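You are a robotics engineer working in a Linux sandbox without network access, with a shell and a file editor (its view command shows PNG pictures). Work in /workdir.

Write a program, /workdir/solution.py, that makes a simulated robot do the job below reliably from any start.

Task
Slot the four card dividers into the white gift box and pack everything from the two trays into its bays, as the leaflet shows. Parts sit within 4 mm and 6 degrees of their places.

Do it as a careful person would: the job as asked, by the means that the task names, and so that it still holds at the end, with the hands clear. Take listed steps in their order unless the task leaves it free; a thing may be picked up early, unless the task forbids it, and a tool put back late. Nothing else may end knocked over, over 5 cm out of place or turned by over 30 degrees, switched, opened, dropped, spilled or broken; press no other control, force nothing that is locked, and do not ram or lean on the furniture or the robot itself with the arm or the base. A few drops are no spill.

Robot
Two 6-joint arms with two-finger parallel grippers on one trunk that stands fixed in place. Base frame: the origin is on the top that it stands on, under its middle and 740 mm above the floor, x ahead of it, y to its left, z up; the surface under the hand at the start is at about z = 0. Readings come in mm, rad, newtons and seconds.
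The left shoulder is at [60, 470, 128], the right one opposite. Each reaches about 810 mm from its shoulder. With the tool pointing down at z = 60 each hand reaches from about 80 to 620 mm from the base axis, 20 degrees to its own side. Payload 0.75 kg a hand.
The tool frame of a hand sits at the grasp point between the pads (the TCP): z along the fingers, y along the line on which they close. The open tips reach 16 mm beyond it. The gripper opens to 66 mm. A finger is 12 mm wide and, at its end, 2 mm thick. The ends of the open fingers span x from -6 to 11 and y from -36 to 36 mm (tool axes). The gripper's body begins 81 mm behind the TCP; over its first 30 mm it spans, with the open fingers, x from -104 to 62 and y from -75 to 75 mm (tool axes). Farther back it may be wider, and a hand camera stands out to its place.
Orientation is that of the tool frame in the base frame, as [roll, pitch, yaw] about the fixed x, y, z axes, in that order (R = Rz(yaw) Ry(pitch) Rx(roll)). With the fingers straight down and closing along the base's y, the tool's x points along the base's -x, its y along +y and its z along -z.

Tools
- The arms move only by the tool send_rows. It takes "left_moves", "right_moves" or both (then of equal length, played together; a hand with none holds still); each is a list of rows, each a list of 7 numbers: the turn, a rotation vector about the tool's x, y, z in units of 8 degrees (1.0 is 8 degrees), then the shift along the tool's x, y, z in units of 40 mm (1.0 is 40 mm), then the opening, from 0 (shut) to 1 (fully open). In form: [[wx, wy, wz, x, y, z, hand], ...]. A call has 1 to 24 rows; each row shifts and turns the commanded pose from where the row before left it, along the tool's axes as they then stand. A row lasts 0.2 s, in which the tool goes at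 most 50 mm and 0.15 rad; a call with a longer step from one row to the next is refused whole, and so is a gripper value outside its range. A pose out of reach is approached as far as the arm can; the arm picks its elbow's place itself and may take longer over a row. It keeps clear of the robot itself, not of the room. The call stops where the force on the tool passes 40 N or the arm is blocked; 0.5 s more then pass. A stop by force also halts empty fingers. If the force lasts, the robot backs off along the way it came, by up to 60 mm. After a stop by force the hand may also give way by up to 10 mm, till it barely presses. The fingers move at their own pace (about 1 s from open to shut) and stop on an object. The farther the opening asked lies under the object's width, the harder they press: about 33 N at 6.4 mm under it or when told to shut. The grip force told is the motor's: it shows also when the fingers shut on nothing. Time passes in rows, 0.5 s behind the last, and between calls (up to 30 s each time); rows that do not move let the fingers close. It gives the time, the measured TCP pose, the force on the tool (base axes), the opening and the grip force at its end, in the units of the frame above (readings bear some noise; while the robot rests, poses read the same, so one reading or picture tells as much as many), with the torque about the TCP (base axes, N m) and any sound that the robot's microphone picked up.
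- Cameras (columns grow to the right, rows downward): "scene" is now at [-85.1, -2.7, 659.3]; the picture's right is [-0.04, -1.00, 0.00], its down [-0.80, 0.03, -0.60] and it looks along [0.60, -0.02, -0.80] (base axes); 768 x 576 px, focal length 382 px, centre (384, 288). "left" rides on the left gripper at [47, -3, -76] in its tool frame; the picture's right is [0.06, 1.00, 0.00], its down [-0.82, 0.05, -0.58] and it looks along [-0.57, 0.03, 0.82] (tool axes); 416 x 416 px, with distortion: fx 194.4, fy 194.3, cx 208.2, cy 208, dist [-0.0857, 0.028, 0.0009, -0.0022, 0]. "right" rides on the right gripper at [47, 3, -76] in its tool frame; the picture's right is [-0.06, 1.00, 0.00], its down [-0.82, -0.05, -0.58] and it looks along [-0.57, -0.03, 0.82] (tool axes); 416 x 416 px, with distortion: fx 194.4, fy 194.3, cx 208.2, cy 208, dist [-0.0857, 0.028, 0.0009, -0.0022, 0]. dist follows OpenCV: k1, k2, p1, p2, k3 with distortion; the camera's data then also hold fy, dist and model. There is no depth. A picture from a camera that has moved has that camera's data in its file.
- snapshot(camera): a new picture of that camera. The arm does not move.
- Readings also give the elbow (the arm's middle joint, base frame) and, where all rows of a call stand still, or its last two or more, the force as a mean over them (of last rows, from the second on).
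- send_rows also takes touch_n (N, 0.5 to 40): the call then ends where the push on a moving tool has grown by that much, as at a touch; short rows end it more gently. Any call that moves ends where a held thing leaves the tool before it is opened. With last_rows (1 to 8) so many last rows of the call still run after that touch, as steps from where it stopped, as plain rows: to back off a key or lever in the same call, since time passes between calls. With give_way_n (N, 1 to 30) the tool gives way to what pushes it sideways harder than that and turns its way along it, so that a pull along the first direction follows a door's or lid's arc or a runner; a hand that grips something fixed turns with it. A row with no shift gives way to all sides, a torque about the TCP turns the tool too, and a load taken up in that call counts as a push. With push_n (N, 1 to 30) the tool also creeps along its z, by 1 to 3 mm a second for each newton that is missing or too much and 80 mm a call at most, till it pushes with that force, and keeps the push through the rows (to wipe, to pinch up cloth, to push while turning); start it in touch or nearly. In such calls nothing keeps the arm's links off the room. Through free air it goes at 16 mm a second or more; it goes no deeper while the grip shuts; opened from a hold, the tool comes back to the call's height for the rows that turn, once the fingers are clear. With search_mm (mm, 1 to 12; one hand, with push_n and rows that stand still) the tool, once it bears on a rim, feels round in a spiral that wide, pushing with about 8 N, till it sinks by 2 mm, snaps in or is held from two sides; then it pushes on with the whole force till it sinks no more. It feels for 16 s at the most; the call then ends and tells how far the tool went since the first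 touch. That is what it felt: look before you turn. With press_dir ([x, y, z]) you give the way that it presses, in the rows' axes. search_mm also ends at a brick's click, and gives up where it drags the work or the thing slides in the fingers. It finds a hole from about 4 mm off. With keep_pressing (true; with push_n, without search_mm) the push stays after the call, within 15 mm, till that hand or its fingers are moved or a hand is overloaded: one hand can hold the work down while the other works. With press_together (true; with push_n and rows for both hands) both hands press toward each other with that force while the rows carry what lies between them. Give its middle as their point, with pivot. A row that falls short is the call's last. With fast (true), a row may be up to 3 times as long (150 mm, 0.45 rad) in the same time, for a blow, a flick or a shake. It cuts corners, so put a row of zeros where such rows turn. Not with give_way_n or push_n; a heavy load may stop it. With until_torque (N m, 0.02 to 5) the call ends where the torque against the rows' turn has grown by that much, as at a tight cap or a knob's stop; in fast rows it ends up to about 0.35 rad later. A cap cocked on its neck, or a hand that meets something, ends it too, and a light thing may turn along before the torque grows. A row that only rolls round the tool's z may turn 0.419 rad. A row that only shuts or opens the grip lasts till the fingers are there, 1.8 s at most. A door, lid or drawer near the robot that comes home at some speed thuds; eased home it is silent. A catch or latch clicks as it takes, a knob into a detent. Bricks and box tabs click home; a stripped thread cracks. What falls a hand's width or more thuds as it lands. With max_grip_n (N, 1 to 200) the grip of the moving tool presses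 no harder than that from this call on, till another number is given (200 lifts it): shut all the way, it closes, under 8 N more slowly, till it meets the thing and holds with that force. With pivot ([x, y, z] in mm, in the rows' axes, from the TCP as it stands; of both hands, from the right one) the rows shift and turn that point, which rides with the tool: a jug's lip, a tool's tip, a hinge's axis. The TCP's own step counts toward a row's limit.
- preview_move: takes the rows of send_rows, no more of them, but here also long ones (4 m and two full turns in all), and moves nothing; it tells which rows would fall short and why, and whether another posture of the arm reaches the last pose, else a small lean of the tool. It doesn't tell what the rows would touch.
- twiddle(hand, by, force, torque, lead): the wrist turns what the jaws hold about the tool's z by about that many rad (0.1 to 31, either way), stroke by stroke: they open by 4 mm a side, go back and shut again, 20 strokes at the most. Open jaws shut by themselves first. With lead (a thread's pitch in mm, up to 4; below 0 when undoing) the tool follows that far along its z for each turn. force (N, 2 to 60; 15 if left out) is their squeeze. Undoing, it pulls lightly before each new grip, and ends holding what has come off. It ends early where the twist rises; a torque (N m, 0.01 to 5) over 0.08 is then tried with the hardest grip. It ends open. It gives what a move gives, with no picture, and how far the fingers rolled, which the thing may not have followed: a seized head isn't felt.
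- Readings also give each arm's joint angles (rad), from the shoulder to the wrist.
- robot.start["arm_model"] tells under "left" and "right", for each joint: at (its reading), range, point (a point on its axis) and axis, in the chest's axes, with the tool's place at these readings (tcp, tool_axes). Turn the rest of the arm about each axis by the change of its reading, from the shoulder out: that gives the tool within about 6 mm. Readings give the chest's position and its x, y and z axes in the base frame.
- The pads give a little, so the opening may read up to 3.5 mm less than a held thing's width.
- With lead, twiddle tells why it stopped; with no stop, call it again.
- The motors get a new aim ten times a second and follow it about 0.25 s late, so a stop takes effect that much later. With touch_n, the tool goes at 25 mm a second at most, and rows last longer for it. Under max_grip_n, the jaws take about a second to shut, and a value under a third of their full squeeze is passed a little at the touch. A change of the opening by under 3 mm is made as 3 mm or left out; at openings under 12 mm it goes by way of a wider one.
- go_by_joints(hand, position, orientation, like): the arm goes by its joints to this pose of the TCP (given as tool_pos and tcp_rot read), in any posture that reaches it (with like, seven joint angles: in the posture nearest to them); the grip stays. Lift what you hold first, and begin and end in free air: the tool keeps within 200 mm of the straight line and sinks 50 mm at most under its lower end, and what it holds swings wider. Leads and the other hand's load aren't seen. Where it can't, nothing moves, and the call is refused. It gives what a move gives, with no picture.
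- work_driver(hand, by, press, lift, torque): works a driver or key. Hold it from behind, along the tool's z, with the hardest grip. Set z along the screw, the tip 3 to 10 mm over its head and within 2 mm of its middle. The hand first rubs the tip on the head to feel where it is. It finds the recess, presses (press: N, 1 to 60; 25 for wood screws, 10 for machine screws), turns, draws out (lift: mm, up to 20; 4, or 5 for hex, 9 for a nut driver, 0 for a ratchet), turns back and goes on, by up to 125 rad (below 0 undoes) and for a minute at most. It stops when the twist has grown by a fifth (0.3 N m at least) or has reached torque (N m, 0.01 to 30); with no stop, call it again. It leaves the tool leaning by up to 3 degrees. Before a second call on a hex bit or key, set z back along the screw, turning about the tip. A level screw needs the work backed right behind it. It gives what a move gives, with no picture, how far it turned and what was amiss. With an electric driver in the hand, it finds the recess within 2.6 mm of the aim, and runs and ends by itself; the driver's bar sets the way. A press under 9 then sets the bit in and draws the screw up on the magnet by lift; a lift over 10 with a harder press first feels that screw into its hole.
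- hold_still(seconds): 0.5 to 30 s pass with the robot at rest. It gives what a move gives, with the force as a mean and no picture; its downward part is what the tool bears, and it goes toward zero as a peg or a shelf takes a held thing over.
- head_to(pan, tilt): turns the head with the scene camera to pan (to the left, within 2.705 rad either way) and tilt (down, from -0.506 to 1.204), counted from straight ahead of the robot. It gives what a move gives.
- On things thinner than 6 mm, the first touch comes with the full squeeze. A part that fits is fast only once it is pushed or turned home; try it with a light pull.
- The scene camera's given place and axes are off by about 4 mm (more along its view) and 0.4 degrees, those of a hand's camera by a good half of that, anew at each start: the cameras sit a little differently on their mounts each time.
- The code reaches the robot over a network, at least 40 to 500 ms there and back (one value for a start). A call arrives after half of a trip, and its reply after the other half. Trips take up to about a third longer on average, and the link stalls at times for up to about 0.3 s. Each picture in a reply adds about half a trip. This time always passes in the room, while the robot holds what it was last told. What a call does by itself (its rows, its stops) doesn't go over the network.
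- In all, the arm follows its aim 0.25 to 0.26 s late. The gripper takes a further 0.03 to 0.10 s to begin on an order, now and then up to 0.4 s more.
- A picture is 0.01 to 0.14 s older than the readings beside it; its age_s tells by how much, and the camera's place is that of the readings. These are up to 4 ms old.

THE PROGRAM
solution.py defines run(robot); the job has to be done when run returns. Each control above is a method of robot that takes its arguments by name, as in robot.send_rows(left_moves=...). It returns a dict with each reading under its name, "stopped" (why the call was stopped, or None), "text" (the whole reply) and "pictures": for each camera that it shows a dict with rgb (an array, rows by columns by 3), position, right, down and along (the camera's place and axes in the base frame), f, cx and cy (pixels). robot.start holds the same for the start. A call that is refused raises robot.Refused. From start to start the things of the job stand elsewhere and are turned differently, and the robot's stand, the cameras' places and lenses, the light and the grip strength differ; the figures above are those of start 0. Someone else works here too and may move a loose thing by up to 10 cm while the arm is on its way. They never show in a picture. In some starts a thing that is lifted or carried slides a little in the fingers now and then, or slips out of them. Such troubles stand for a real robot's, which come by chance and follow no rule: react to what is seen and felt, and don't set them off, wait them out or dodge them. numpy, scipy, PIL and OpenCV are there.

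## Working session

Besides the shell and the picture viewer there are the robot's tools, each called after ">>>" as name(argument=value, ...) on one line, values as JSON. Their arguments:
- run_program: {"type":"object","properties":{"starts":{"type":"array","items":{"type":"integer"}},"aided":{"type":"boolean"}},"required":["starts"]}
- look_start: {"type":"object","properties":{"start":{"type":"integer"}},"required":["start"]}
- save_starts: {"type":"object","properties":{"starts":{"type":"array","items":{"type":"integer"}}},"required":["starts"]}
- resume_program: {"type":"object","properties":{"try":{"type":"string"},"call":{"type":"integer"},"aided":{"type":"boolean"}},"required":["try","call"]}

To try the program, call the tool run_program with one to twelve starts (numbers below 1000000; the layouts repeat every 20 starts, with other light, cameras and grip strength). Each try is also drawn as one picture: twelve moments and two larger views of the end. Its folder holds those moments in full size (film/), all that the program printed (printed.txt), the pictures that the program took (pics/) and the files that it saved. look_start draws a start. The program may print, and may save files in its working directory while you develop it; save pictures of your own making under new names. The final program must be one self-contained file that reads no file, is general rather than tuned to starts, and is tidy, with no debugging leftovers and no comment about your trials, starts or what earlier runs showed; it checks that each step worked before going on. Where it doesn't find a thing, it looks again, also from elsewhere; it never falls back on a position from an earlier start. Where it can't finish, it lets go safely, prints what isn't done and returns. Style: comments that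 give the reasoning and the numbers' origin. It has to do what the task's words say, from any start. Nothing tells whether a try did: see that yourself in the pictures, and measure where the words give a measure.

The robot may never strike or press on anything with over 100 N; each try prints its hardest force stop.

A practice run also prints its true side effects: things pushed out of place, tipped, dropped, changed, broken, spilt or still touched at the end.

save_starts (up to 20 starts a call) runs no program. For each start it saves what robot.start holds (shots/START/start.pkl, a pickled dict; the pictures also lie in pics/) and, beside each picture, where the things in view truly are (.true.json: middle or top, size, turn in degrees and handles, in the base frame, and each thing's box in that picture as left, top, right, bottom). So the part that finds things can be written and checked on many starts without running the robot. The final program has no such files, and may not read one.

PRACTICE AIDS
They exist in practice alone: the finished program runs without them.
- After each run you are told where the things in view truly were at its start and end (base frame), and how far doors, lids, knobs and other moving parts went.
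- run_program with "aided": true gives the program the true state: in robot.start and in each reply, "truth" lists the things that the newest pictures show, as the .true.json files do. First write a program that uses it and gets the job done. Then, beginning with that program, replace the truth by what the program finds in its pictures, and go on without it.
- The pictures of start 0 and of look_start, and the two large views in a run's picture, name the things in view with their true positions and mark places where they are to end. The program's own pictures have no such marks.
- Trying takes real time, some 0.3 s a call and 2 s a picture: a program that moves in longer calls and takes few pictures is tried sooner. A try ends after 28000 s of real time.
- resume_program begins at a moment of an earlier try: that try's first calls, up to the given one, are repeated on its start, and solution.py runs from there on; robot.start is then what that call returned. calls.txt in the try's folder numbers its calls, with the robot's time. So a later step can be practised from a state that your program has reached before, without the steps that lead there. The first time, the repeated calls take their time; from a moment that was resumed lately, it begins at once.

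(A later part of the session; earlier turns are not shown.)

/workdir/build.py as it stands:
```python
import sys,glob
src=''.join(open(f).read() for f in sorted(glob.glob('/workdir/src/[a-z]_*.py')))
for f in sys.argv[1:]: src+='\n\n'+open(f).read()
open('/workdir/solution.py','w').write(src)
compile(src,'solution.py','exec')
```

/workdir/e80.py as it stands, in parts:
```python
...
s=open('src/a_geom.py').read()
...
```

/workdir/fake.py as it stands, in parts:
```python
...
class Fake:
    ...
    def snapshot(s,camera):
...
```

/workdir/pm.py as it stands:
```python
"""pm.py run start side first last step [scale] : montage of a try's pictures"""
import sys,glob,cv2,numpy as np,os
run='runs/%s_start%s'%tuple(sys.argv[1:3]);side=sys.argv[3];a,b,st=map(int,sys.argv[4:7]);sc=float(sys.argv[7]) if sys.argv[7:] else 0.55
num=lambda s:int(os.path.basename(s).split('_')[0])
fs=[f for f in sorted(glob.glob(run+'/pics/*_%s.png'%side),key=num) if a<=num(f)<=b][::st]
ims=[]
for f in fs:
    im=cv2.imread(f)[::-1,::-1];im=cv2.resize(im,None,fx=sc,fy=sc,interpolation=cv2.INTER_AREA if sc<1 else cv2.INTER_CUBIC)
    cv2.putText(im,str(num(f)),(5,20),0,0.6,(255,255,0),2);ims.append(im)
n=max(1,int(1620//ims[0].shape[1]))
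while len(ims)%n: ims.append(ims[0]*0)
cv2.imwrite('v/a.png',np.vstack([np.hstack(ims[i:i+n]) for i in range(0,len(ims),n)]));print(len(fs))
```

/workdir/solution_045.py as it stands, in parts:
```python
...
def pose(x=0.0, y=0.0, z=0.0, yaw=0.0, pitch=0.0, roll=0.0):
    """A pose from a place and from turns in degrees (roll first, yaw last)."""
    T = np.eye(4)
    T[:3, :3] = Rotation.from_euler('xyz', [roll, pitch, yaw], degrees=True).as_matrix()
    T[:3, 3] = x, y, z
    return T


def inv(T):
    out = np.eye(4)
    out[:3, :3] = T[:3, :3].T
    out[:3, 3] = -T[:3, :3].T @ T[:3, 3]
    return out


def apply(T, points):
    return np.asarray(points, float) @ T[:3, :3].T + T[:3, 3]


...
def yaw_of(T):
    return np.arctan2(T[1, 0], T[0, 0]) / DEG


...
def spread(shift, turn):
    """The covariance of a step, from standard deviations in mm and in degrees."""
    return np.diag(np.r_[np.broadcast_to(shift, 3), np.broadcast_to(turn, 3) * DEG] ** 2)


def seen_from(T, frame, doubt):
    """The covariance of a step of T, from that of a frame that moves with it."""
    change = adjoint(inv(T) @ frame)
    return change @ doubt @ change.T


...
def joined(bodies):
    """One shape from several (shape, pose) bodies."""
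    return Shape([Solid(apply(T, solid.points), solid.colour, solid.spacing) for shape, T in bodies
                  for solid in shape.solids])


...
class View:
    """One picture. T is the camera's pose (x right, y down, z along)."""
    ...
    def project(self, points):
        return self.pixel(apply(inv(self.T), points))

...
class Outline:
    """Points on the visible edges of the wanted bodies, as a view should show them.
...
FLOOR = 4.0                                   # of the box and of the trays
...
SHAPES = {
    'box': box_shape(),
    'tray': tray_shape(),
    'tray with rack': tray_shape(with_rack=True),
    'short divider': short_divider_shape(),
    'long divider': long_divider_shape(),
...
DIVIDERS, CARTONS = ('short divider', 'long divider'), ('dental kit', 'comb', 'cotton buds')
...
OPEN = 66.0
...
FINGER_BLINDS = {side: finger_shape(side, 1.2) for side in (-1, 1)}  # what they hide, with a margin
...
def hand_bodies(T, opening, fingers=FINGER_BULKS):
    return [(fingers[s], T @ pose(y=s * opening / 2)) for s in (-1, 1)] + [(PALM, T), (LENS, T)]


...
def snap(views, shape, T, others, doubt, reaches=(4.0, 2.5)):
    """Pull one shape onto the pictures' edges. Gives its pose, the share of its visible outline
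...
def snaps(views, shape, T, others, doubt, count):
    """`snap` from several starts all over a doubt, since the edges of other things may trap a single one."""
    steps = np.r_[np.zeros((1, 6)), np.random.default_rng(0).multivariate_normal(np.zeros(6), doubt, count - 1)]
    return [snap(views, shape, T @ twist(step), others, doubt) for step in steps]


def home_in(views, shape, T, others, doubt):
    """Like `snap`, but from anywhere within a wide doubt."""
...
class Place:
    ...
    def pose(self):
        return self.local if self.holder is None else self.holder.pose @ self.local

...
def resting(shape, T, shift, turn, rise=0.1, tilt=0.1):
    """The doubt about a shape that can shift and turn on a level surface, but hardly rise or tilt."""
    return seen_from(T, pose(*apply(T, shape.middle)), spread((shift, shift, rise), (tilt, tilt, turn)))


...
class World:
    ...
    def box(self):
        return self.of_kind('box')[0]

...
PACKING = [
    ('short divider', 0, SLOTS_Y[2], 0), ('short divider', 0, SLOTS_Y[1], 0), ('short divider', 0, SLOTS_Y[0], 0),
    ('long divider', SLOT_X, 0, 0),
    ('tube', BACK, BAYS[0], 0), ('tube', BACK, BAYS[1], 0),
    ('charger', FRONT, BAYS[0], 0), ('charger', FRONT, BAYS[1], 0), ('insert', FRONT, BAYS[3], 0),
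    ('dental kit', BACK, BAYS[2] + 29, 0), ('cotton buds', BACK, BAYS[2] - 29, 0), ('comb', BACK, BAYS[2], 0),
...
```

View /workdir/v/a.png

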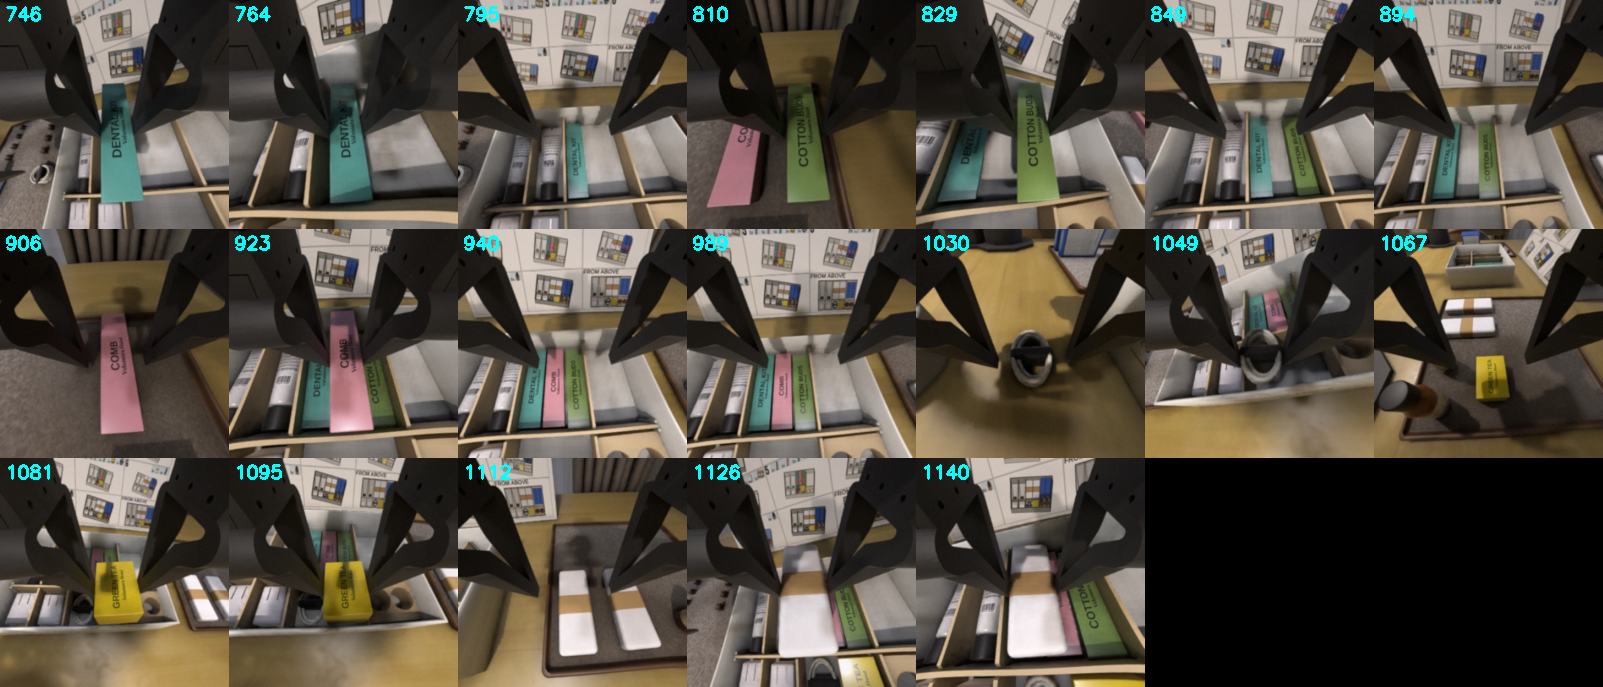

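```bash
cd /workdir && cat > meas.py <<'E'
"""meas.py run start pic nsteps : fit camera to box+dividers, then cartons/towels, offline"""
import sys,glob,json,cv2,os,numpy as np
import solution_045 as S
from solution_045 import *
np.set_printoptions(precision=1,suppress=True,linewidth=200)
def load(f):
    d=json.load(open(f[:-4]+'.json'));d['rgb']=cv2.imread(f)[...,::-1].copy();return View(d)
def measure(f,box,n,kinds,draw=False):
    v=load(f);B=pose(box[0],box[1],0,box[2]+90)
    parts=[(SHAPES['box'],pose())]+[(SHAPES[k],pose(x,y,FLOOR+z)) for k,x,y,z in PACKING[:n]]
    whole=joined(parts);frame=joined(parts[:5])
    mount=pose(47,3 if 'right' in f else -3,-76);s=1 if 'right' in f else -1
    mount[:3,:3]=Rotation.from_matrix(np.array([[-0.06*s,1,0],[-0.82,-0.05*s,-0.58],[-0.57,-0.03*s,0.82]]).T).as_matrix()
    tool=v.T@inv(mount);v.blinds=hand_bodies(tool,OPEN,FINGER_BLINDS)
    best=None
    for sd in ((5,2),(8,3.5),(10,5)):
        T=B
        for k in (1,0.3): T,m,p=home_in([v],whole,T,[],seen_from(T,tool,spread(sd[0]*k,sd[1]*k)))
        if best is None or m>best[1]: best=T,m,p
    T=best[0];loc=[X for _,X in parts];out={}
    for it in range(3):
        T,m,p=snap([v],frame,T,[(s_,T@X) for (s_,_),X in zip(parts[5:],loc[5:])],seen_from(T,tool,spread(2,0.7)),(3,2.5))
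        for i in range(5,n+1):
            sh=parts[i][0];others=[(parts[j][0],T@loc[j]) for j in range(n+1) if j!=i]
            X,mm,pp=max(snaps([v],sh,T@loc[i],others,resting(sh,T@loc[i],1.5,0.8,0.05,0.05),5),key=lambda r:r[1])
            if pp>20 and mm>0.4: loc[i]=inv(T)@X
            out[i]=(mm,pp)
    res=[(PACKING[i-1][0],(loc[i]-parts[i][1])[:2,3],yaw_of(loc[i]),*out[i]) for i in range(5,n+1) if PACKING[i-1][0] in kinds]
    im=None
    if draw:
        K=4;im=cv2.resize(v.rgb[...,::-1],None,fx=K,fy=K,interpolation=cv2.INTER_CUBIC)
        bodies=[(s_,T@X) for s_,X in parts]
        o=Outline(v,bodies+v.blinds,range(len(bodies)),2)
        for u in o.uv: cv2.circle(im,tuple(int(c) for c in (u+0.5)*K),1,(0,0,255),-1)
        c=((v.project(apply(T,(20,-15,25)))+0.5)*K).astype(int);c=np.clip(c,380,416*K-380)
        im=im[c[1]-380:c[1]+380,c[0]-380:c[0]+380][::-1,::-1]
    return m,res,im
if __name__=='__main__':
    run,start=sys.argv[1:3];box=[list(map(float,l.split()[1:4])) for l in open('end%s.txt'%run) if l.split()[0]==start][0];ims=[]
    for a in sys.argv[3:]:
        pic,n=a.split(':');f=glob.glob('runs/%s_start%s/pics/%s_*.png'%(run,start,pic))[0]
        m,res,im=measure(f,box,int(n),(*CARTONS,'towel','battery'),True);ims.append(im)
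        print(pic,'box %.2f'%m,' | '.join('%s %s %.1f° %.2f/%d'%(r[0][:6],*r[1:]) for r in res))
    cv2.imwrite('v/a.png',np.hstack(ims))
E
export OMP_NUM_THREADS=1 OPENBLAS_NUM_THREADS=1; ls runs/045_start82/pics | sort -n | grep png | tail -5; rm -f v/a.png; python3 meas.py 045 82 989:12 $(ls runs/045_start82/pics | sort -n | grep left.png | tail -2 | head -1 | cut -d_ -f1):20
```

```text
1479_right.png
1482_left.png
1484_left.png
1487_right.png
1489_right.pngTraceback (most recent call last):
  File "/workdir/meas.py", line 42, in <module>
    m,res,im=measure(f,box,int(n),(*CARTONS,'towel','battery'),True);ims.append(im)
             ~~~~~~~^^^^^^^^^^^^^^^^^^^^^^^^^^^^^^^^^^^^^^^^^^^^^^^^
  File "/workdir/meas.py", line 18, in measure
    for k in (1,0.3): T,m,p=home_in([v],whole,T,[],seen_from(T,tool,spread(sd[0]*k,sd[1]*k)))
                            ~~~~~~~^^^^^^^^^^^^^^^^^^^^^^^^^^^^^^^^^^^^^^^^^^^^^^^^^^^^^^^^^^
  File "/workdir/solution_045.py", line 917, in home_in
    return snap(views, shape, T @ twist(hunt(showing, outlines, bodies, T, doubt)), others, doubt / 9)
  File "/workdir/solution_045.py", line 900, in snap
    matches.append(agreement(view, outline, part, 0))
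                   ~~~~~~~~~^^^^^^^^^^^^^^^^^^^^^^^^
  File "/workdir/solution_045.py", line 808, in agreement
    colour = likeness(outline.seen(view)[own], outline.colours[own]).mean()
                      ~~~~~~~~~~~~^^^^^^
  File "/workdir/solution_045.py", line 401, in seen
    return np.log(sample(view.smooth, np.stack([self.uv + k * self.normal for k in (-1.5, 1.5)]))) - view.tint
                                                                                                     ^^^^^^^^^
AttributeError: 'View' object has no attribute 'tint'
```

View /workdir/v/a.png

```text
The path /workdir/v/a.png does not exist. Please provide a valid path.
```

```bash
cd /workdir && sed -i 's/    v=load(f);B=/    v=load(f);v.tint=np.zeros(3);B=/' meas.py; export OMP_NUM_THREADS=1 OPENBLAS_NUM_THREADS=1; rm -f v/a.png; time python3 meas.py 045 82 989:12 1482:20
```

```text
989 box 0.70 dental [0.8 1. ] -0.1° 0.88/121 | cotton [-4.5 -0.6] 0.7° 0.67/122 | comb [0.7 0.8] -0.2° 0.67/143
1482 box 0.80 dental [0. 0.] 0.0° 0.56/14 | cotton [0. 0.] 0.0° 0.12/21 | comb [0. 0.] 0.0° 0.55/19 | towel [0.  1.3] -0.0° 0.84/159 | towel [ 1.4 -1.3] 0.2° 0.88/135 | batter [ 1.5 -1.7] 0.8° 0.84/61 | batter [ 0.8 -1.1] 0.1° 0.93/45
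real	0m12.275s
user	0m11.632s
sys	0m1.064s
```

View /workdir/v/a.png

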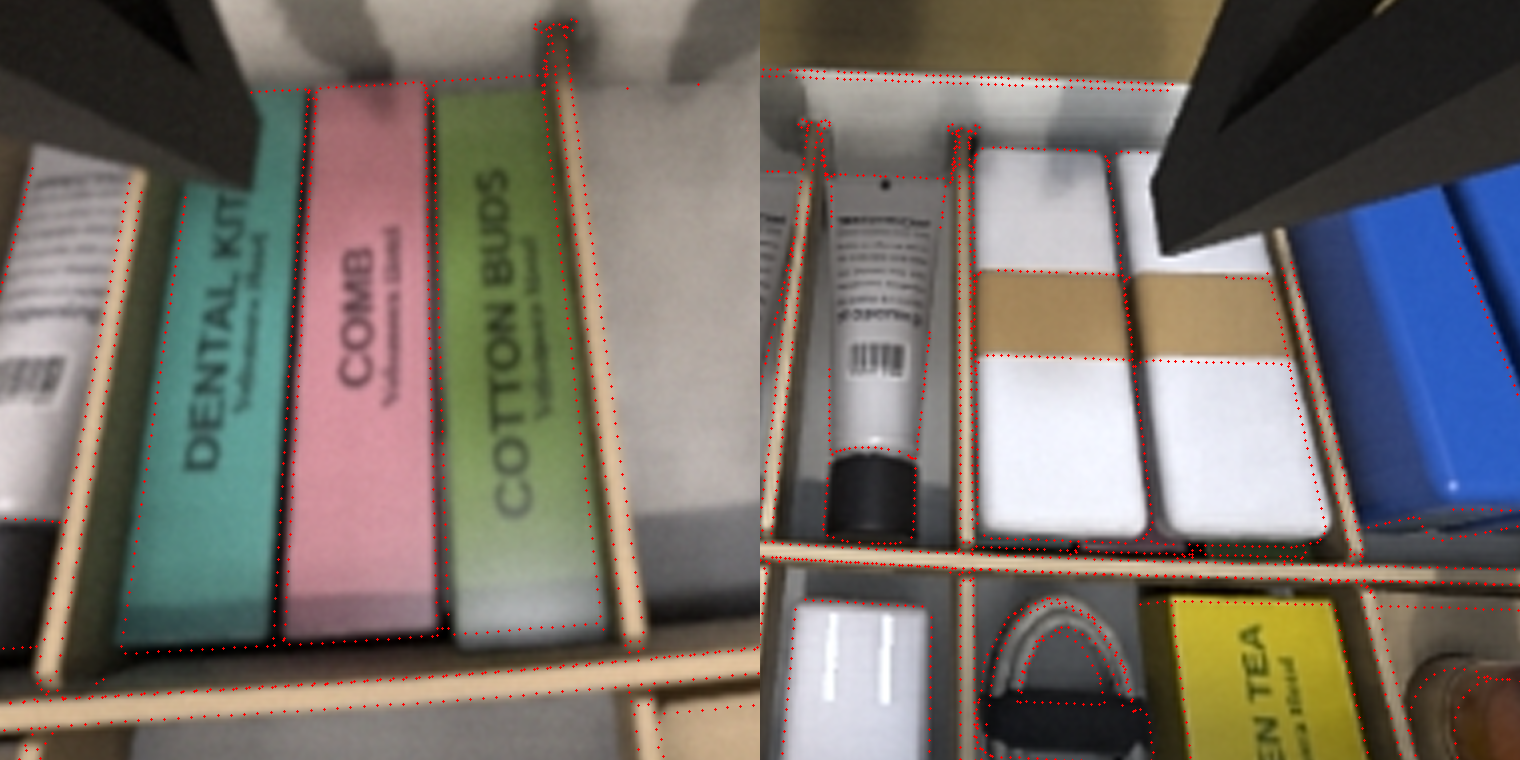

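```bash
cd /workdir && export OMP_NUM_THREADS=1 OPENBLAS_NUM_THREADS=1; ls runs/045_start82/pics | sort -n | grep png | awk -F_ '$1>=835 && $1<=1000' | tr '\n' ' ' | sed 's/.png//g'; rm -f v/a.png; python3 pm.py 045 81 right 1130 1460 2
```

```text
836_left 837_right 843_left 844_right 848_left 849_right 866_left 867_right 871_left 872_right 893_left 894_right 897_scene 899_right 903_right 906_right 912_left 913_right 917_left 918_right 922_left 923_right 928_left 929_right 934_left 935_right 939_left 940_right 961_left 962_right 966_left 967_right 988_left 989_right 993_scene 995_left 999_left 24
```

View /workdir/v/a.png

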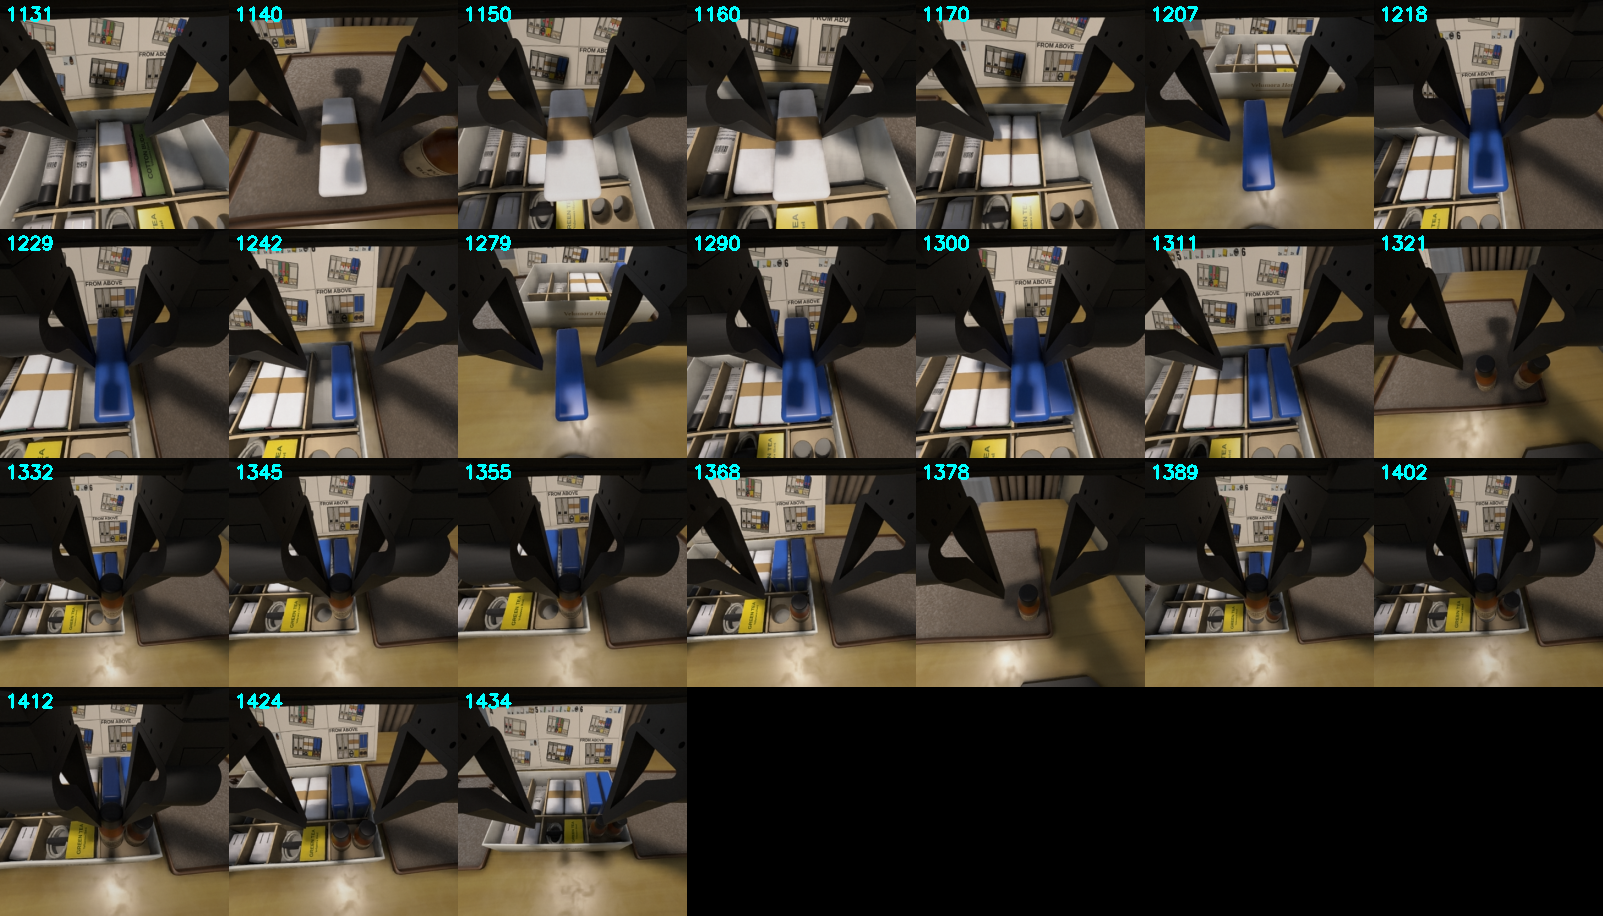

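```bash
cd /workdir && export OMP_NUM_THREADS=1 OPENBLAS_NUM_THREADS=1; ls runs/045_start81/pics | sort -n | grep png | awk -F_ '$1>=1420 || ($1>1295 && $1<1322)' | tr '\n' ' ' | sed 's/.png//g'; echo; tail -5 runs/045_start81/calls.txt; (python3 meas.py 045 82 849:11 894:11 940:12 962:12 > o0.txt &  python3 meas.py 045 81 1242:17 1311:18 1368:19 1424:20 | sed -E 's/dental.*towel[^|]*\|//' > o1.txt; wait); cat o0.txt o1.txt
```

```text
1299_left 1300_right 1304_left 1305_right 1310_left 1311_right 1314_scene 1316_right 1321_right 1423_left 1424_right 1427_left 1429_left 1432_right 1434_right 1439_scene 1444_scene 1447_scene 1452_scene 1455_scene 1460_scene 
1400 2490.0 s send_rows
1401 2490.2 s snapshot
1402 2492.7 s send_rows
1403 2494.8 s send_rows
1404 2496.6 s send_rows
849 box 0.72 dental [-0.7  0.5] -0.2° 0.81/138 | cotton [-0.9  1.4] -0.0° 0.87/127
894 box 0.71 dental [-1.3  1. ] -0.3° 0.83/123 | cotton [-1.8 -1.4] -0.5° 0.74/116
940 box 0.68 dental [0.1 1.1] -0.1° 0.85/123 | cotton [-1.7 -1.2] -0.1° 0.68/138 | comb [0.4 1. ] 0.1° 0.72/144
962 box 0.71 dental [-0.7  1.1] -0.1° 0.84/123 | cotton [-1.   2.2] 0.2° 0.68/137 | comb [0.4 1.1] -0.3° 0.80/140
1242 box 0.82  batter [1.1 0.2] 0.4° 0.82/127
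1311 box 0.81  batter [ 1.  -3.1] -0.1° 0.59/81 | batter [ 0.1 -1.1] -0.3° 0.70/125
1368 box 0.65  batter [ 5.2 -4.1] -0.5° 0.50/107 | batter [-0.3 -1. ] -0.2° 0.66/111
1424 box 0.62  batter [ 0.6 -3.8] 0.3° 0.61/99 | batter [ 4.6 -1. ] -0.1° 0.51/109
```

```bash
cd /workdir && cat > st2.py <<'E'
import sys,numpy as np
np.set_printoptions(precision=1,suppress=True,linewidth=220)
rows=[]
for f in sys.argv[1:]:
  for l in open(f):
    a=np.array(l.split()[1:],float).reshape(16,3)
    yaw=np.radians(np.mean([a[0,2]+90,a[1,2],a[2,2],a[3,2],a[4,2]+90]));R=np.array([[np.cos(yaw),np.sin(yaw)],[-np.sin(yaw),np.cos(yaw)]])
    p=(a[:,:2]-a[0,:2])@R.T
    bat=p[[8,11]];bat=bat[np.argsort(bat[:,1])]-[(33.25,-108.65),(33.25,-76.65)]
    tu=p[[10,13]];tu=tu[np.argsort(-tu[:,1])]-[(33.25,104.9),(33.25,57.8)]
    ch=p[[9,12]];ch=ch[np.argsort(-ch[:,1])]-[(-60.75,104.9),(-60.75,57.8)]
    rows.append(np.r_[bat,tu,ch,[p[14]-(-60.75,10)],[p[15]-(-60.75,-32.5)]])
rows=np.array(rows)
for i,n in enumerate('bat1 bat2 tube1 tube2 chg1 chg2 cable tea'.split()): print(n,'mean',rows[:,i].mean(0),'sd',rows[:,i].std(0),'y',rows[:,i,1] if i<2 else '')
E
python3 st2.py end042.txt end045.txt; sed -n '/1259 /,/1301 /p' runs/046_start81/log.txt | grep -vE "look [0-9]" | cut -c1-150; grep -n "battery\|^BOX\|^FLOOR\|^RIM\|FINGER" src/c_things.py src/d_arm.py | cut -c1-200
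```

```text
bat1 mean [ 0.1 -0.7] sd [1.  1.1] y [ 0.2 -0.3 -0.  -0.3 -0.6 -1.2 -1.  -0.2  0.   0.4 -0.7 -4.2 -1.4 -1.  -0.3  0.1  0.3 -2.4  0.5 -1.3]
bat2 mean [-0.2 -0.6] sd [0.6 0.5] y [-0.8 -1.3 -1.  -0.2 -0.2 -1.2 -1.  -0.2 -0.9 -0.2 -0.3 -1.2 -0.4  0.1 -1.3  0.1 -0.7 -0.1  0.5 -1.3]
tube1 mean [-1.6 -0.3] sd [1.1 1.1] y 
tube2 mean [-1.3  0.3] sd [0.7 0.7] y 
chg1 mean [ 0.3 -0.7] sd [1.2 0.9] y 
chg2 mean [-0.4 -0.1] sd [0.7 0.7] y 
cable mean [ 0.7 -0.4] sd [0.6 0.8] y 
tea mean [-0.5  1. ] sd [0.7 0.9] y 
[1259 2228s]  follow batte 0.96/113 on 1.00 TRUE [-209.8   40.4   31.8] yaw 1 tilt 0 est [-210.7   39.5   31.7]
[1259 2228s] PLACED battery 0.96/113 [-0.3  0.9 -0.1 -0.  -0.  -0.6]
[1259 2228s] route 0.2 s [ 33.2 -77.2   4.    0.    0.    0. ]
[1259 2228s] == take battery right [134.7   0.9  31.9] grip [ 0.  0. 66.] [-0.  -0.  -0.6] w 28
[1263 2238s]  follow batte 0.94/109 on 1.00 TRUE [-209.9   40.3   31.8] yaw 1 tilt 0 est [-210.5   39.7   31.7]
[1267 2244s]  follow batte 0.92/117 on 1.00 TRUE [-209.8   40.4   31.8] yaw 1 tilt 0 est [-210.2   39.8   31.6]
[1271 2250s]  follow batte 0.91/120 on 1.00 TRUE [-209.9   40.3   31.7] yaw 1 tilt 0 est [-210.    39.6   31.6]
[1272 2252s] gripped 27.5 [-1.  -0.9 -0.1 -0.3  0.3 -0.1]
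[1274 2256s] release [-0.  -0.  13.5  0.   0.   0. ] bottom 17.6 at [ 33.2 -77.2   4. ]
[1278 2264s]  follow batte 0.60/191 on 0.79 TRUE [ 34.1 -75.8 127.8] yaw 0 tilt 1 est [ 34.2 -76.6 128.7]
[1278 2264s] inspect z 95.2 off [-0.1  0.7  1.7 -0.2  2.  -0. ] miss 2.2 slid 2.9 inhand [ 0.5 -1.1  1.3]
[1278 2264s] release [-0.  -0.  15.2  0.   0.   0. ] bottom 19.4 at [ 33.2 -77.2   4. ]
[1283 2271s]  follow batte 0.59/177 on 0.79 TRUE [ 31.2 -76.9 100.8] yaw 0 tilt 1 est [ 31.4 -77.4 101.4]
[1283 2271s] inspect z 69.4 off [-1.6 -0.   0.1 -0.  -0.3  0. ] miss 1.9 slid 0.4 inhand [ 0.6 -0.9  1.1]
[1289 2280s]  follow batte 0.62/178 on 0.79 TRUE [ 33.2 -76.8  74.8] yaw 0 tilt 1 est [ 33.5 -77.7  75. ]
[1289 2280s] inspect z 43.1 off [ 0.3 -0.5  0.  -0.3 -0.   0.2] miss 0.7 slid 0.2 inhand [ 0.6 -0.8  1. ]
[1294 2287s]  follow batte 0.62/148 on 0.78 TRUE [ 33.2 -77.7  50.8] yaw 0 tilt 1 est [ 33.1 -78.   51. ]
[1294 2287s] inspect z 19.1 off [-0.1 -0.6  0.   0.2 -0.2 -0.1] miss 0.9 slid 0.1 inhand [ 0.6 -0.8  1. ]
[1296 2289s]  opened TRUE [ 33.3 -77.7  35.8] yaw 0 tilt 0 est [ 33.1 -78.   51. ]
src/c_things.py:8:BOX_X, BOX_Y, RIM, WALL = 95.0, 129.5, 62.0, 2.5
src/c_things.py:9:FLOOR = 4.0                                   # of the box and of the trays
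src/c_things.py:105:    'battery': Shape([block((-42, 42), (-14.05, -13), (6, 56), (175, 178, 175), spacing=100),  # its label
src/c_things.py:127:    'battery': [Mark((0, -14, 15), (0, -14, 49), (45, 0, 0), -0.4)],                       # the label
src/d_arm.py:30:FINGERS = {side: finger_shape(side) for side in (-1, 1)}
src/d_arm.py:31:FINGER_BULKS = {side: finger_bulk(side) for side in (-1, 1)}
src/d_arm.py:32:FINGER_BLINDS = {side: finger_shape(side, 1.2) for side in (-1, 1)}  # what they hide, with a margin
src/d_arm.py:43:def hand_bodies(T, opening, fingers=FINGER_BULKS):
src/d_arm.py:170:    def bodies(self, fingers=FINGER_BULKS):
```

```bash
cd /workdir && rm -f v/a.png && python3 - <<'E'
import cv2,numpy as np
d='runs/045_start81/pics/'
r=[cv2.resize(cv2.imread(d+'%d_right.png'%n)[::-1,::-1][130:370,150:310],None,fx=2.5,fy=2.5,interpolation=cv2.INTER_CUBIC) for n in (1295,1300,1305,1311)]
l=[cv2.resize(cv2.imread(d+'%d_left.png'%n)[::-1,::-1][195:295,160:260],None,fx=4,fy=4,interpolation=cv2.INTER_CUBIC) for n in (1294,1299,1304,1310)]
im=np.vstack([np.hstack(r),np.hstack(l)]);cv2.imwrite('v/a.png',(255*(im/255.)**0.65).astype(np.uint8))
E
```

```text
(no output)
```

View /workdir/v/a.png

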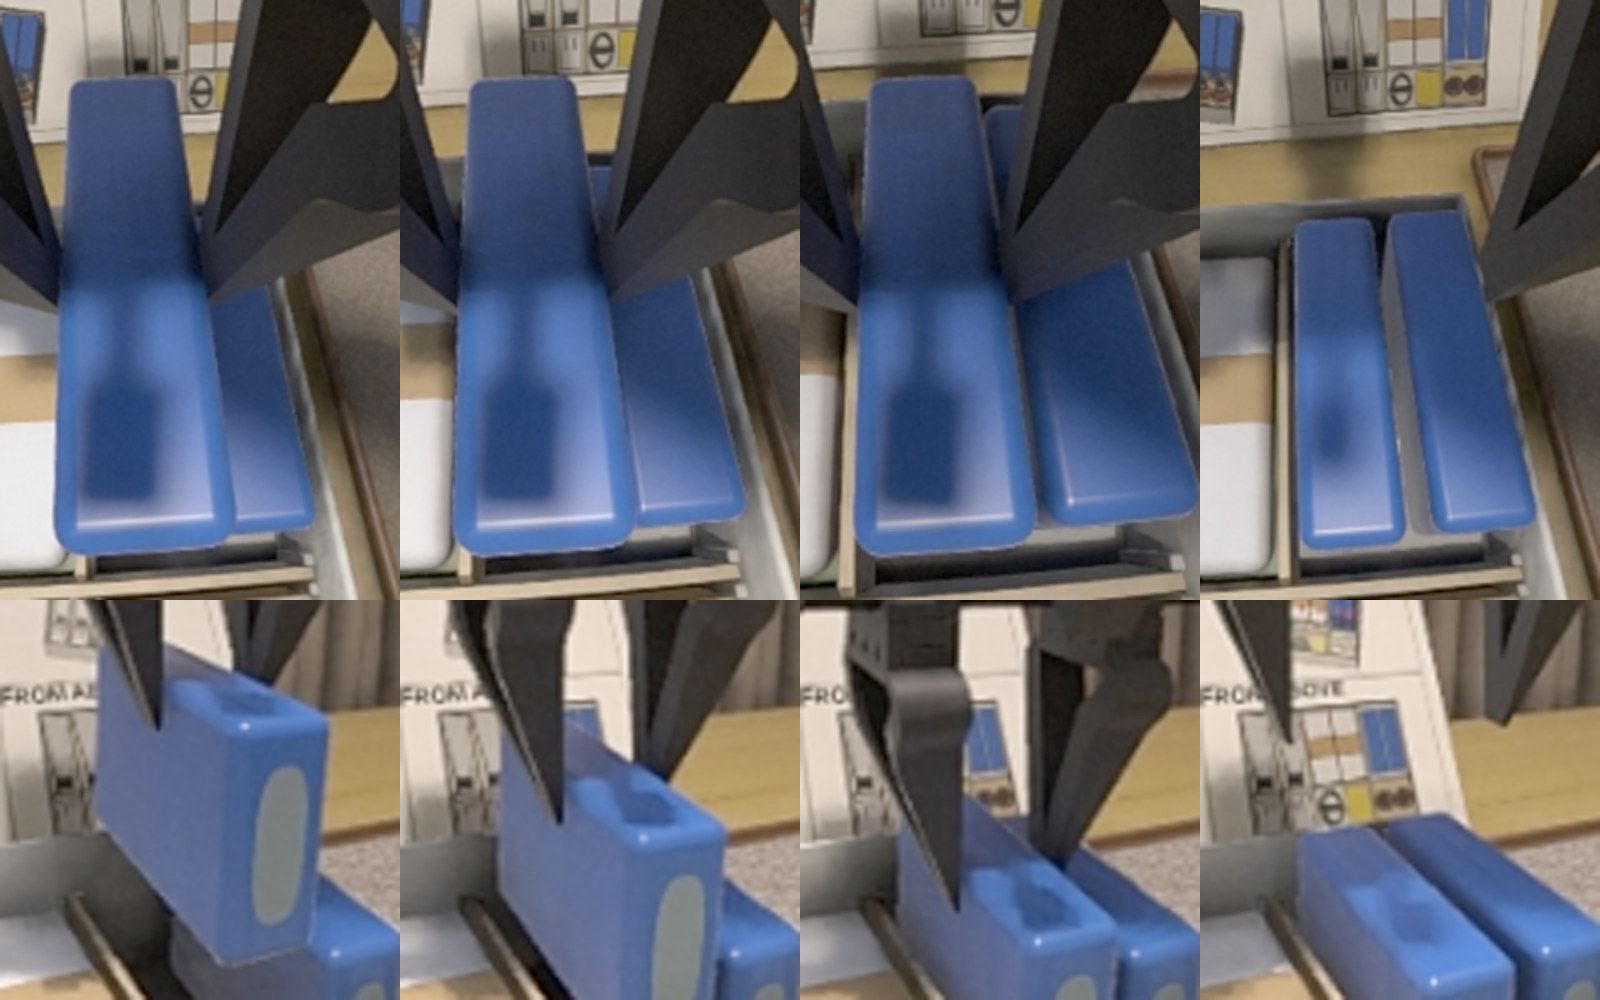

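```bash
cd /workdir && export OMP_NUM_THREADS=1 OPENBLAS_NUM_THREADS=1; (python3 meas.py 045 81 1241:17 1289:17 1294:17 1299:17 1304:17 1310:18 | sed -E 's/dental.*towel[^|]*\|//' > o0.txt &  python3 meas.py 045 81 1290:17 1295:17 1300:17 1305:17 | sed -E 's/dental.*towel[^|]*\|//' > o1.txt; wait); cat o0.txt o1.txt; sed -n 1,60p src/d_arm.py; sed -n 98,110p src/c_things.py
```

```text
1241 box 0.77  batter [ 0.3 -0.4] 0.0° 0.74/89
1289 box 0.81  batter [ 1.3 -0.5] -0.1° 0.52/87
1294 box 0.80  batter [ 1.1 -0.6] -0.3° 0.43/87
1299 box 0.79  batter [0. 0.] 0.0° 0.36/88
1304 box 0.79  batter [ 0.9 -0.3] -0.2° 0.46/88
1310 box 0.80  batter [ 0.2 -3.4] -0.4° 0.92/51 | batter [-0.6 -1.7] -0.3° 0.86/47
1290 box 0.60  batter [0. 0.] 0.0° 0.36/123
1295 box 0.56  batter [0. 0.] 0.0° 0.35/124
1300 box 0.45  batter [0. 0.] 0.0° 0.23/124
1305 box 0.41  batter [0. 0.] 0.0° 0.25/74


# ----------------------------------------------------------------------------
# The arms
# ----------------------------------------------------------------------------
OPEN = 66.0
TIP = 16.0                              # the fingertips lie this far beyond the TCP
POINT = (4, 0, TIP)                     # and this is their middle
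DOWN = np.diag([-1.0, 1.0, -1.0, 1.0])  # the tool pointing down, closing along y
JOINTS = [0, 1, 3, 4, 5, 6]             # the third of the seven readings is no joint on this arm
STIFFNESS = np.array([80, 80, 80, 10, 10, 10])  # N m a rad, from the forces read against the joints' lag


def finger_shape(side, swell=0.0):
    """One finger, measured from its pad. It is a wedge: 10 mm wide and sharp at the tip."""
    def level(z, x0, x1, y0, y1):
        return [(x, side * y, z) for x in (x0 - swell, x1 + swell) for y in (y0 - swell / 2, y1 + swell)]
    tip, waist = level(TIP + swell, -1.3, 8.9, 0.5, 0.8), level(-25, -16, 16.8, 4.1, 19.9)
    return Shape([Solid(tip + waist),
                  Solid(waist + level(-38, -22, 27, 5, 25) + level(-57, -28, 27, 6, 26) + level(-78, -18, 18, 6, 26),
                        spacing=6)])


def finger_bulk(side):
    """The room that a finger needs, measured by pushing it against an edge at several depths."""
    levels = ((TIP, -6, 10, 1.8), (-34, -20, 21, 19.5), (-57, -28, 27, 26), (-78, -18, 18, 26))
    return Shape([Solid([(x, side * y, z) for z, x0, x1, thick in levels for x in (x0, x1) for y in (0, thick)])])


FINGERS = {side: finger_shape(side) for side in (-1, 1)}
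FINGER_BULKS = {side: finger_bulk(side) for side in (-1, 1)}
FINGER_BLINDS = {side: finger_shape(side, 1.2) for side in (-1, 1)}  # what they hide, with a margin
# The gripper's body, the wrist, and the housing that stands out on the side away from the camera.
PALM = Shape([block((-36, 36), (-77, 77), (-114, -76), spacing=8), block((-34, 34), (-34, 34), (-230, -114), spacing=8),
              block((-106, -30), (-30, 30), (-165, -81), spacing=8)])
LENS = Shape([block((30, 63), (-18, 18), (-92, -68), spacing=8)])
LINK = Shape([block((-45, 45), (-45, 45), (-30, 336), spacing=40)])  # the upper arm and the forearm, 306 and 300 mm
# The foot and the mast of the scene camera, between the arms. The robot keeps its hands out of this room.
MAST = Shape([block((-90, 30), (-30, 30), (0, 160), spacing=15), block((-120, -20), (-30, 30), (160, 700), spacing=15)])
SHOULDER = Shape([block((-55, 55), (-55, 55), (0, 170), spacing=15)])


def hand_bodies(T, opening, fingers=FINGER_BULKS):
    return [(fingers[s], T @ pose(y=s * opening / 2)) for s in (-1, 1)] + [(PALM, T), (LENS, T)]


def link_between(a, b):
    T = np.eye(4)
    T[:3, 2], T[:3, 3] = unit(b - a), a
    T[:3, 0] = unit(np.cross(T[:3, 2], (0.01, 0.01, 1)))
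    T[:3, 1] = np.cross(T[:3, 2], T[:3, 0])
    return LINK, T


def backed_off(T, height):
    """A tool pose raised in the plane of its pads, so that even a hand that leans sideways slides off a thing."""
    up = (0, 0, 1) - T[2, 1] * T[:3, 1]
    return shifted(T, height * up / up[2])


                    + [turned([(15.5, 29), (15.5, 30.1)], (95, 75, 50), y) for y in HOLES]),
    'dental kit': Shape([brick(112, 27, 16.5, (88, 150, 130))]),
    'comb': Shape([brick(112, 27, 16.5, (215, 135, 150))]),
    'cotton buds': Shape([brick(112, 27, 16.5, (130, 165, 75))]),
    'cable': cable_shape(),
    'tea': Shape([brick(54, 38, 30, (220, 195, 50))]),
    'towel': towel_shape(),
    'battery': Shape([block((-42, 42), (-14.05, -13), (6, 56), (175, 178, 175), spacing=100),  # its label
                      brick(100.5, 28, 64, (72, 110, 195), 4.6)], gloss=0.12),
    'bottle': Shape([turned([(13, 0), (14.1, 1), (14.1, 55), (9.5, 66)], (170, 95, 48)),
                     turned([(10, 66), (10, 83.7), (9.7, 84)], BLACK),
                     turned([(14.2, 11.5), (14.2, 43.5)], (255, 230, 175))], is_round=True),
}
```

```bash
cd /workdir && python3 - <<'E'
import glob,os
calls=[l.split() for l in open('runs/045_start81/calls.txt')]
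sn=[int(c[0]) for c in calls if c[-1]=='snapshot']
pics=sorted(int(os.path.basename(f).split('_')[0]) for f in glob.glob('runs/045_start81/pics/*.png'))
pics=[p for p in pics if p>0];print(len(sn),len(pics))
print([(p,s) for p,s in zip(pics[::-1],sn[::-1]) if 1298<p<1316])
E
sed -n '1246,1262p' runs/045_start81/calls.txt
cat > probe.py <<'E'
import numpy as np
def run(robot):
    np.set_printoptions(precision=1,suppress=True)
    s=robot.start;print({k:s[k] for k in s if k in('t','right_tool_pos','right_gripper_width','right_wrist_force')})
    tr=robot.snapshot(camera='left')['truth'];tr=tr['things'] if isinstance(tr,dict) else tr
    for t in tr:
        if t['name'] in('white gift box','spare battery'): print(t['name'],t['centre'],t['yaw'],t['tilt'])
E
cp probe.py solution.py
```

```text
448 448
[(1314, 1256), (1311, 1253), (1310, 1252), (1305, 1247), (1304, 1246), (1300, 1242), (1299, 1241)]
1246 2207.5 s snapshot
1247 2207.8 s snapshot
1248 2209.7 s send_rows
1249 2211.8 s send_rows
1250 2213.2 s send_rows
1251 2214.7 s send_rows
1252 2214.9 s snapshot
1253 2215.3 s snapshot
1254 2220.6 s send_rows
1255 2224.4 s send_rows
1256 2224.6 s snapshot
1257 2227.5 s send_rows
1258 2227.7 s snapshot
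1259 2229.5 s send_rows
1260 2231.0 s send_rows
1261 2232.6 s send_rows
1262 2233.9 s send_rows
```

>>> resume_program(try="045_start81", call=1247, aided=true)

```text
start 81: the program ran to its end; ended at 2208 s after 1 calls; force stops 0; side effects: gb battery0 is still touched; picture: runs/047_start81/film.png
truly, at the start (base frame, mm): white gift box middle [342.0, -49.0, 31.0], turned -92.0 degrees; short divider middle [439.0, 248.0, 22.0], turned -91.0 degrees; short divider middle [407.0, 248.0, 22.0], turned -91.0 degrees; short divider middle [375.0, 249.0, 22.0], turned -91.0 degrees; long divider middle [471.0, 247.0, 22.0], turned -91.0 degrees; bottle insert middle [255.0, 164.0, 19.0], turned -91.0 degrees; gift bottle middle [251.0, -383.0, 46.0], turned -92.0 degrees; gift bottle middle [250.0, -443.0, 46.0], turned -92.0 degrees; spare battery middle [285.0, 359.0, 36.0], turned -91.0 degrees; travel charger middle [318.0, 242.0, 16.0], turned -91.0 degrees; cream gift tube middle [426.0, -235.0, 18.0], turned -92.0 degrees; spare battery middle [284.0, 301.0, 36.0], turned -91.0 degrees; travel charger middle [254.0, 244.0, 16.0], turned -91.0 degrees; cream gift tube middle [425.0, -299.0, 18.0], turned -92.0 degrees; coiled cable middle [321.0, 162.0, 13.0], turned -1.0 degrees; tea carton middle [323.0, -415.0, 19.0], turned -2.0 degrees
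truly, at the end (base frame, mm): white gift box middle [339.0, -42.0, 31.0], turned -92.0 degrees; short divider middle [342.0, 39.0, 22.0], turned -2.0 degrees; short divider middle [341.0, -8.0, 22.0], turned -2.0 degrees; short divider middle [338.0, -99.0, 22.0], turned -2.0 degrees; long divider middle [312.0, -41.0, 22.0], turned -92.0 degrees; bottle insert middle [276.0, -133.0, 19.0], turned -91.0 degrees; gift bottle middle [251.0, -383.0, 46.0], turned -92.0 degrees; gift bottle middle [250.0, -443.0, 46.0], turned -92.0 degrees; spare battery middle [370.0, -121.0, 48.0], turned -92.0 degrees; cream gift tube middle [377.0, 62.0, 18.0], turned -91.0 degrees; spare battery middle [370.0, -152.0, 36.0], turned -92.0 degrees; travel charger middle [280.0, 17.0, 16.0], turned -92.0 degrees; cream gift tube middle [373.0, 16.0, 18.0], turned -93.0 degrees; coiled cable middle [280.0, -30.0, 13.0], turned -91.0 degrees; tea carton middle [277.0, -70.0, 19.0], turned -92.0 degrees; dental kit carton middle [372.0, -24.0, 13.0], turned -92.0 degrees
{'t': 2207.8, 'right_tool_pos': [369.0, -118.0, 81.4], 'right_wrist_force': [2.0, 2.0, 2.0], 'right_gripper_width': 27.5}
white gift box [339.0, -42.0, 31.0] -92.0 0
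spare battery [370.0, -121.0, 48.0] -92.0 1
spare battery [370.0, -152.0, 36.0] -92.0 0
```

>>> resume_program(try="045_start81", call=1248, aided=true)

```text
start 81: the program ran to its end; ended at 2210 s after 1 calls; force stops 0; side effects: none; picture: runs/048_start81/film.png
truly, at the start (base frame, mm): white gift box middle [342.0, -49.0, 31.0], turned -92.0 degrees; short divider middle [439.0, 248.0, 22.0], turned -91.0 degrees; short divider middle [407.0, 248.0, 22.0], turned -91.0 degrees; short divider middle [375.0, 249.0, 22.0], turned -91.0 degrees; long divider middle [471.0, 247.0, 22.0], turned -91.0 degrees; bottle insert middle [255.0, 164.0, 19.0], turned -91.0 degrees; gift bottle middle [251.0, -383.0, 46.0], turned -92.0 degrees; gift bottle middle [250.0, -443.0, 46.0], turned -92.0 degrees; spare battery middle [285.0, 359.0, 36.0], turned -91.0 degrees; travel charger middle [318.0, 242.0, 16.0], turned -91.0 degrees; cream gift tube middle [426.0, -235.0, 18.0], turned -92.0 degrees; spare battery middle [284.0, 301.0, 36.0], turned -91.0 degrees; travel charger middle [254.0, 244.0, 16.0], turned -91.0 degrees; cream gift tube middle [425.0, -299.0, 18.0], turned -92.0 degrees; coiled cable middle [321.0, 162.0, 13.0], turned -1.0 degrees; tea carton middle [323.0, -415.0, 19.0], turned -2.0 degrees
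truly, at the end (base frame, mm): white gift box middle [339.0, -42.0, 31.0], turned -92.0 degrees; short divider middle [342.0, 39.0, 22.0], turned -2.0 degrees; short divider middle [341.0, -8.0, 22.0], turned -2.0 degrees; short divider middle [338.0, -99.0, 22.0], turned -2.0 degrees; long divider middle [312.0, -41.0, 22.0], turned -92.0 degrees; bottle insert middle [276.0, -133.0, 19.0], turned -91.0 degrees; gift bottle middle [251.0, -383.0, 46.0], turned -92.0 degrees; gift bottle middle [250.0, -443.0, 46.0], turned -92.0 degrees; spare battery middle [370.0, -121.0, 36.0], turned -92.0 degrees; cream gift tube middle [377.0, 62.0, 18.0], turned -91.0 degrees; spare battery middle [370.0, -156.0, 36.0], turned -92.0 degrees; travel charger middle [280.0, 17.0, 16.0], turned -92.0 degrees; cream gift tube middle [373.0, 16.0, 18.0], turned -93.0 degrees; coiled cable middle [280.0, -30.0, 13.0], turned -91.0 degrees; tea carton middle [277.0, -70.0, 19.0], turned -92.0 degrees; dental kit carton middle [372.0, -24.0, 13.0], turned -92.0 degrees
{'t': 2209.7, 'right_tool_pos': [368.8, -118.2, 81.6], 'right_wrist_force': [-3.0, -3.4, 0.7], 'right_gripper_width': 31.7}
white gift box [339.0, -42.0, 31.0] -92.0 0
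spare battery [370.0, -121.0, 36.0] -92.0 0
spare battery [370.0, -156.0, 36.0] -92.0 0
```

```bash
cd /workdir && python3 build.py shim.py && python3 - <<'E'
import glob,pickle,numpy as np,collections
for run in ('046_start81','046_start82'):
    c=collections.Counter();n=collections.Counter();first={}
    for f in sorted(glob.glob('runs/%s/look*.npz'%run)):
        d=pickle.loads(np.load(f)['d'].tobytes());tr=d['truth']
        if not tr: continue
        tr=tr['things'] if isinstance(tr,dict) else tr
        n[len(tr)]+=1
        for t in tr: c[t['name']]+=1;first.setdefault(t['name'],[]).append(d['before']['calls'])
    print(run,dict(n));print({k:(v,first[k][:1],first[k][-1:]) for k,v in c.items() if v<300})
E
```

```text
046_start81 {16: 414}
{}
046_start82 {16: 493}
{}
```

```bash
cd /workdir && cat > c4p.py <<'E'
import glob,os,sys
run='runs/%s_start%s'%tuple(sys.argv[1:3])
calls=[l.split() for l in open(run+'/calls.txt')]
sn=[int(c[0]) for c in calls if c[-1]=='snapshot']
pics=[p for p in sorted(int(os.path.basename(f).split('_')[0]) for f in glob.glob(run+'/pics/*.png')) if p>0]
print([(p,s) for p,s in zip(pics,sn) if str(p) in sys.argv[3:]])
E
python3 c4p.py 045 82 894 940 962 967 989; grep -n "carton\|CARTON\|cotton" src/*.py | cut -c1-160; python3 - <<'E'
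import pickle
d=pickle.load(open('/workdir/shots/0/start.pkl','rb'));print([k for k in d]);print(d.get('head'))
E
```

```text
[(894, 839), (940, 885), (962, 906), (967, 911), (989, 933)]
src/c_things.py:101:    'cotton buds': Shape([brick(112, 27, 16.5, (130, 165, 75))]),
src/c_things.py:111:DIVIDERS, CARTONS = ('short divider', 'long divider'), ('dental kit', 'comb', 'cotton buds')
src/c_things.py:125:    **dict.fromkeys(CARTONS, [Mark((-12, 0.5, 16.5), (12, 0.5, 16.5), (0, 10, 0), 0.15),
src/g_rig.py:8:PRESS = 3.0    # N: several times the weight of what is dragged, and far too little to dent a carton
src/h_survey.py:8:       'cotton buds': (1, 0), 'cable': (1, 90), 'tea': (1, 90), 'towel': (2, 0), 'battery': (2, 0), 'bottle': (2, 0)}
src/h_survey.py:16:TOPPLED = {**dict.fromkeys(('battery', 'tea', 'charger', *CARTONS), FACES), 'insert': FACES[:4], 'bottle': FACES[:1],
src/i_plan.py:58:    **dict.fromkeys(CARTONS, grips([(0, 0, 9), (-12, 0, 9), (0, 0, 11), (-30, 0, 9), (30, 0, 9)], 27, 8)),
src/i_plan.py:67:    **{kind: turning_grips(SHAPES[kind], 8) for kind in ('tea', *CARTONS)},
src/k_job.py:14:    ('dental kit', BACK, BAYS[2] + 29, 0), ('cotton buds', BACK, BAYS[2] - 29, 0), ('comb', BACK, BAYS[2], 0),
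['stopped', 'text', 't', 'left_tool_pos', 'left_tcp_rot', 'left_wrist_force', 'left_moment', 'left_gripper_width', 'left_gripper_force', 'left_joint angles', 'left_elbow', 'right_tool_pos', 'right_tcp_rot', 'right_wrist_force', 'right_moment', 'right_gripper_width', 'right_gripper_force', 'right_joint angles', 'right_elbow', 'chest position', 'chest axes', 'head pan, tilt', 'pictures', 'arm_model']
None
```

```bash
cd /workdir && cat > probe.py <<'E'
import numpy as np
def run(robot):
    robot.head_to(pan=2.5,tilt=0)
    for cam in ('scene','left','right'):
        tr=robot.snapshot(camera=cam)['truth'];tr=tr['things'] if isinstance(tr,dict) else tr
        print(cam,len(tr),[(t['name'],t['centre'],t['yaw'],t.get('size')) for t in tr if any(k in t['name'] for k in('dental','comb','cotton','towel'))])
E
cp probe.py solution.py
```

```text
(no output)
```

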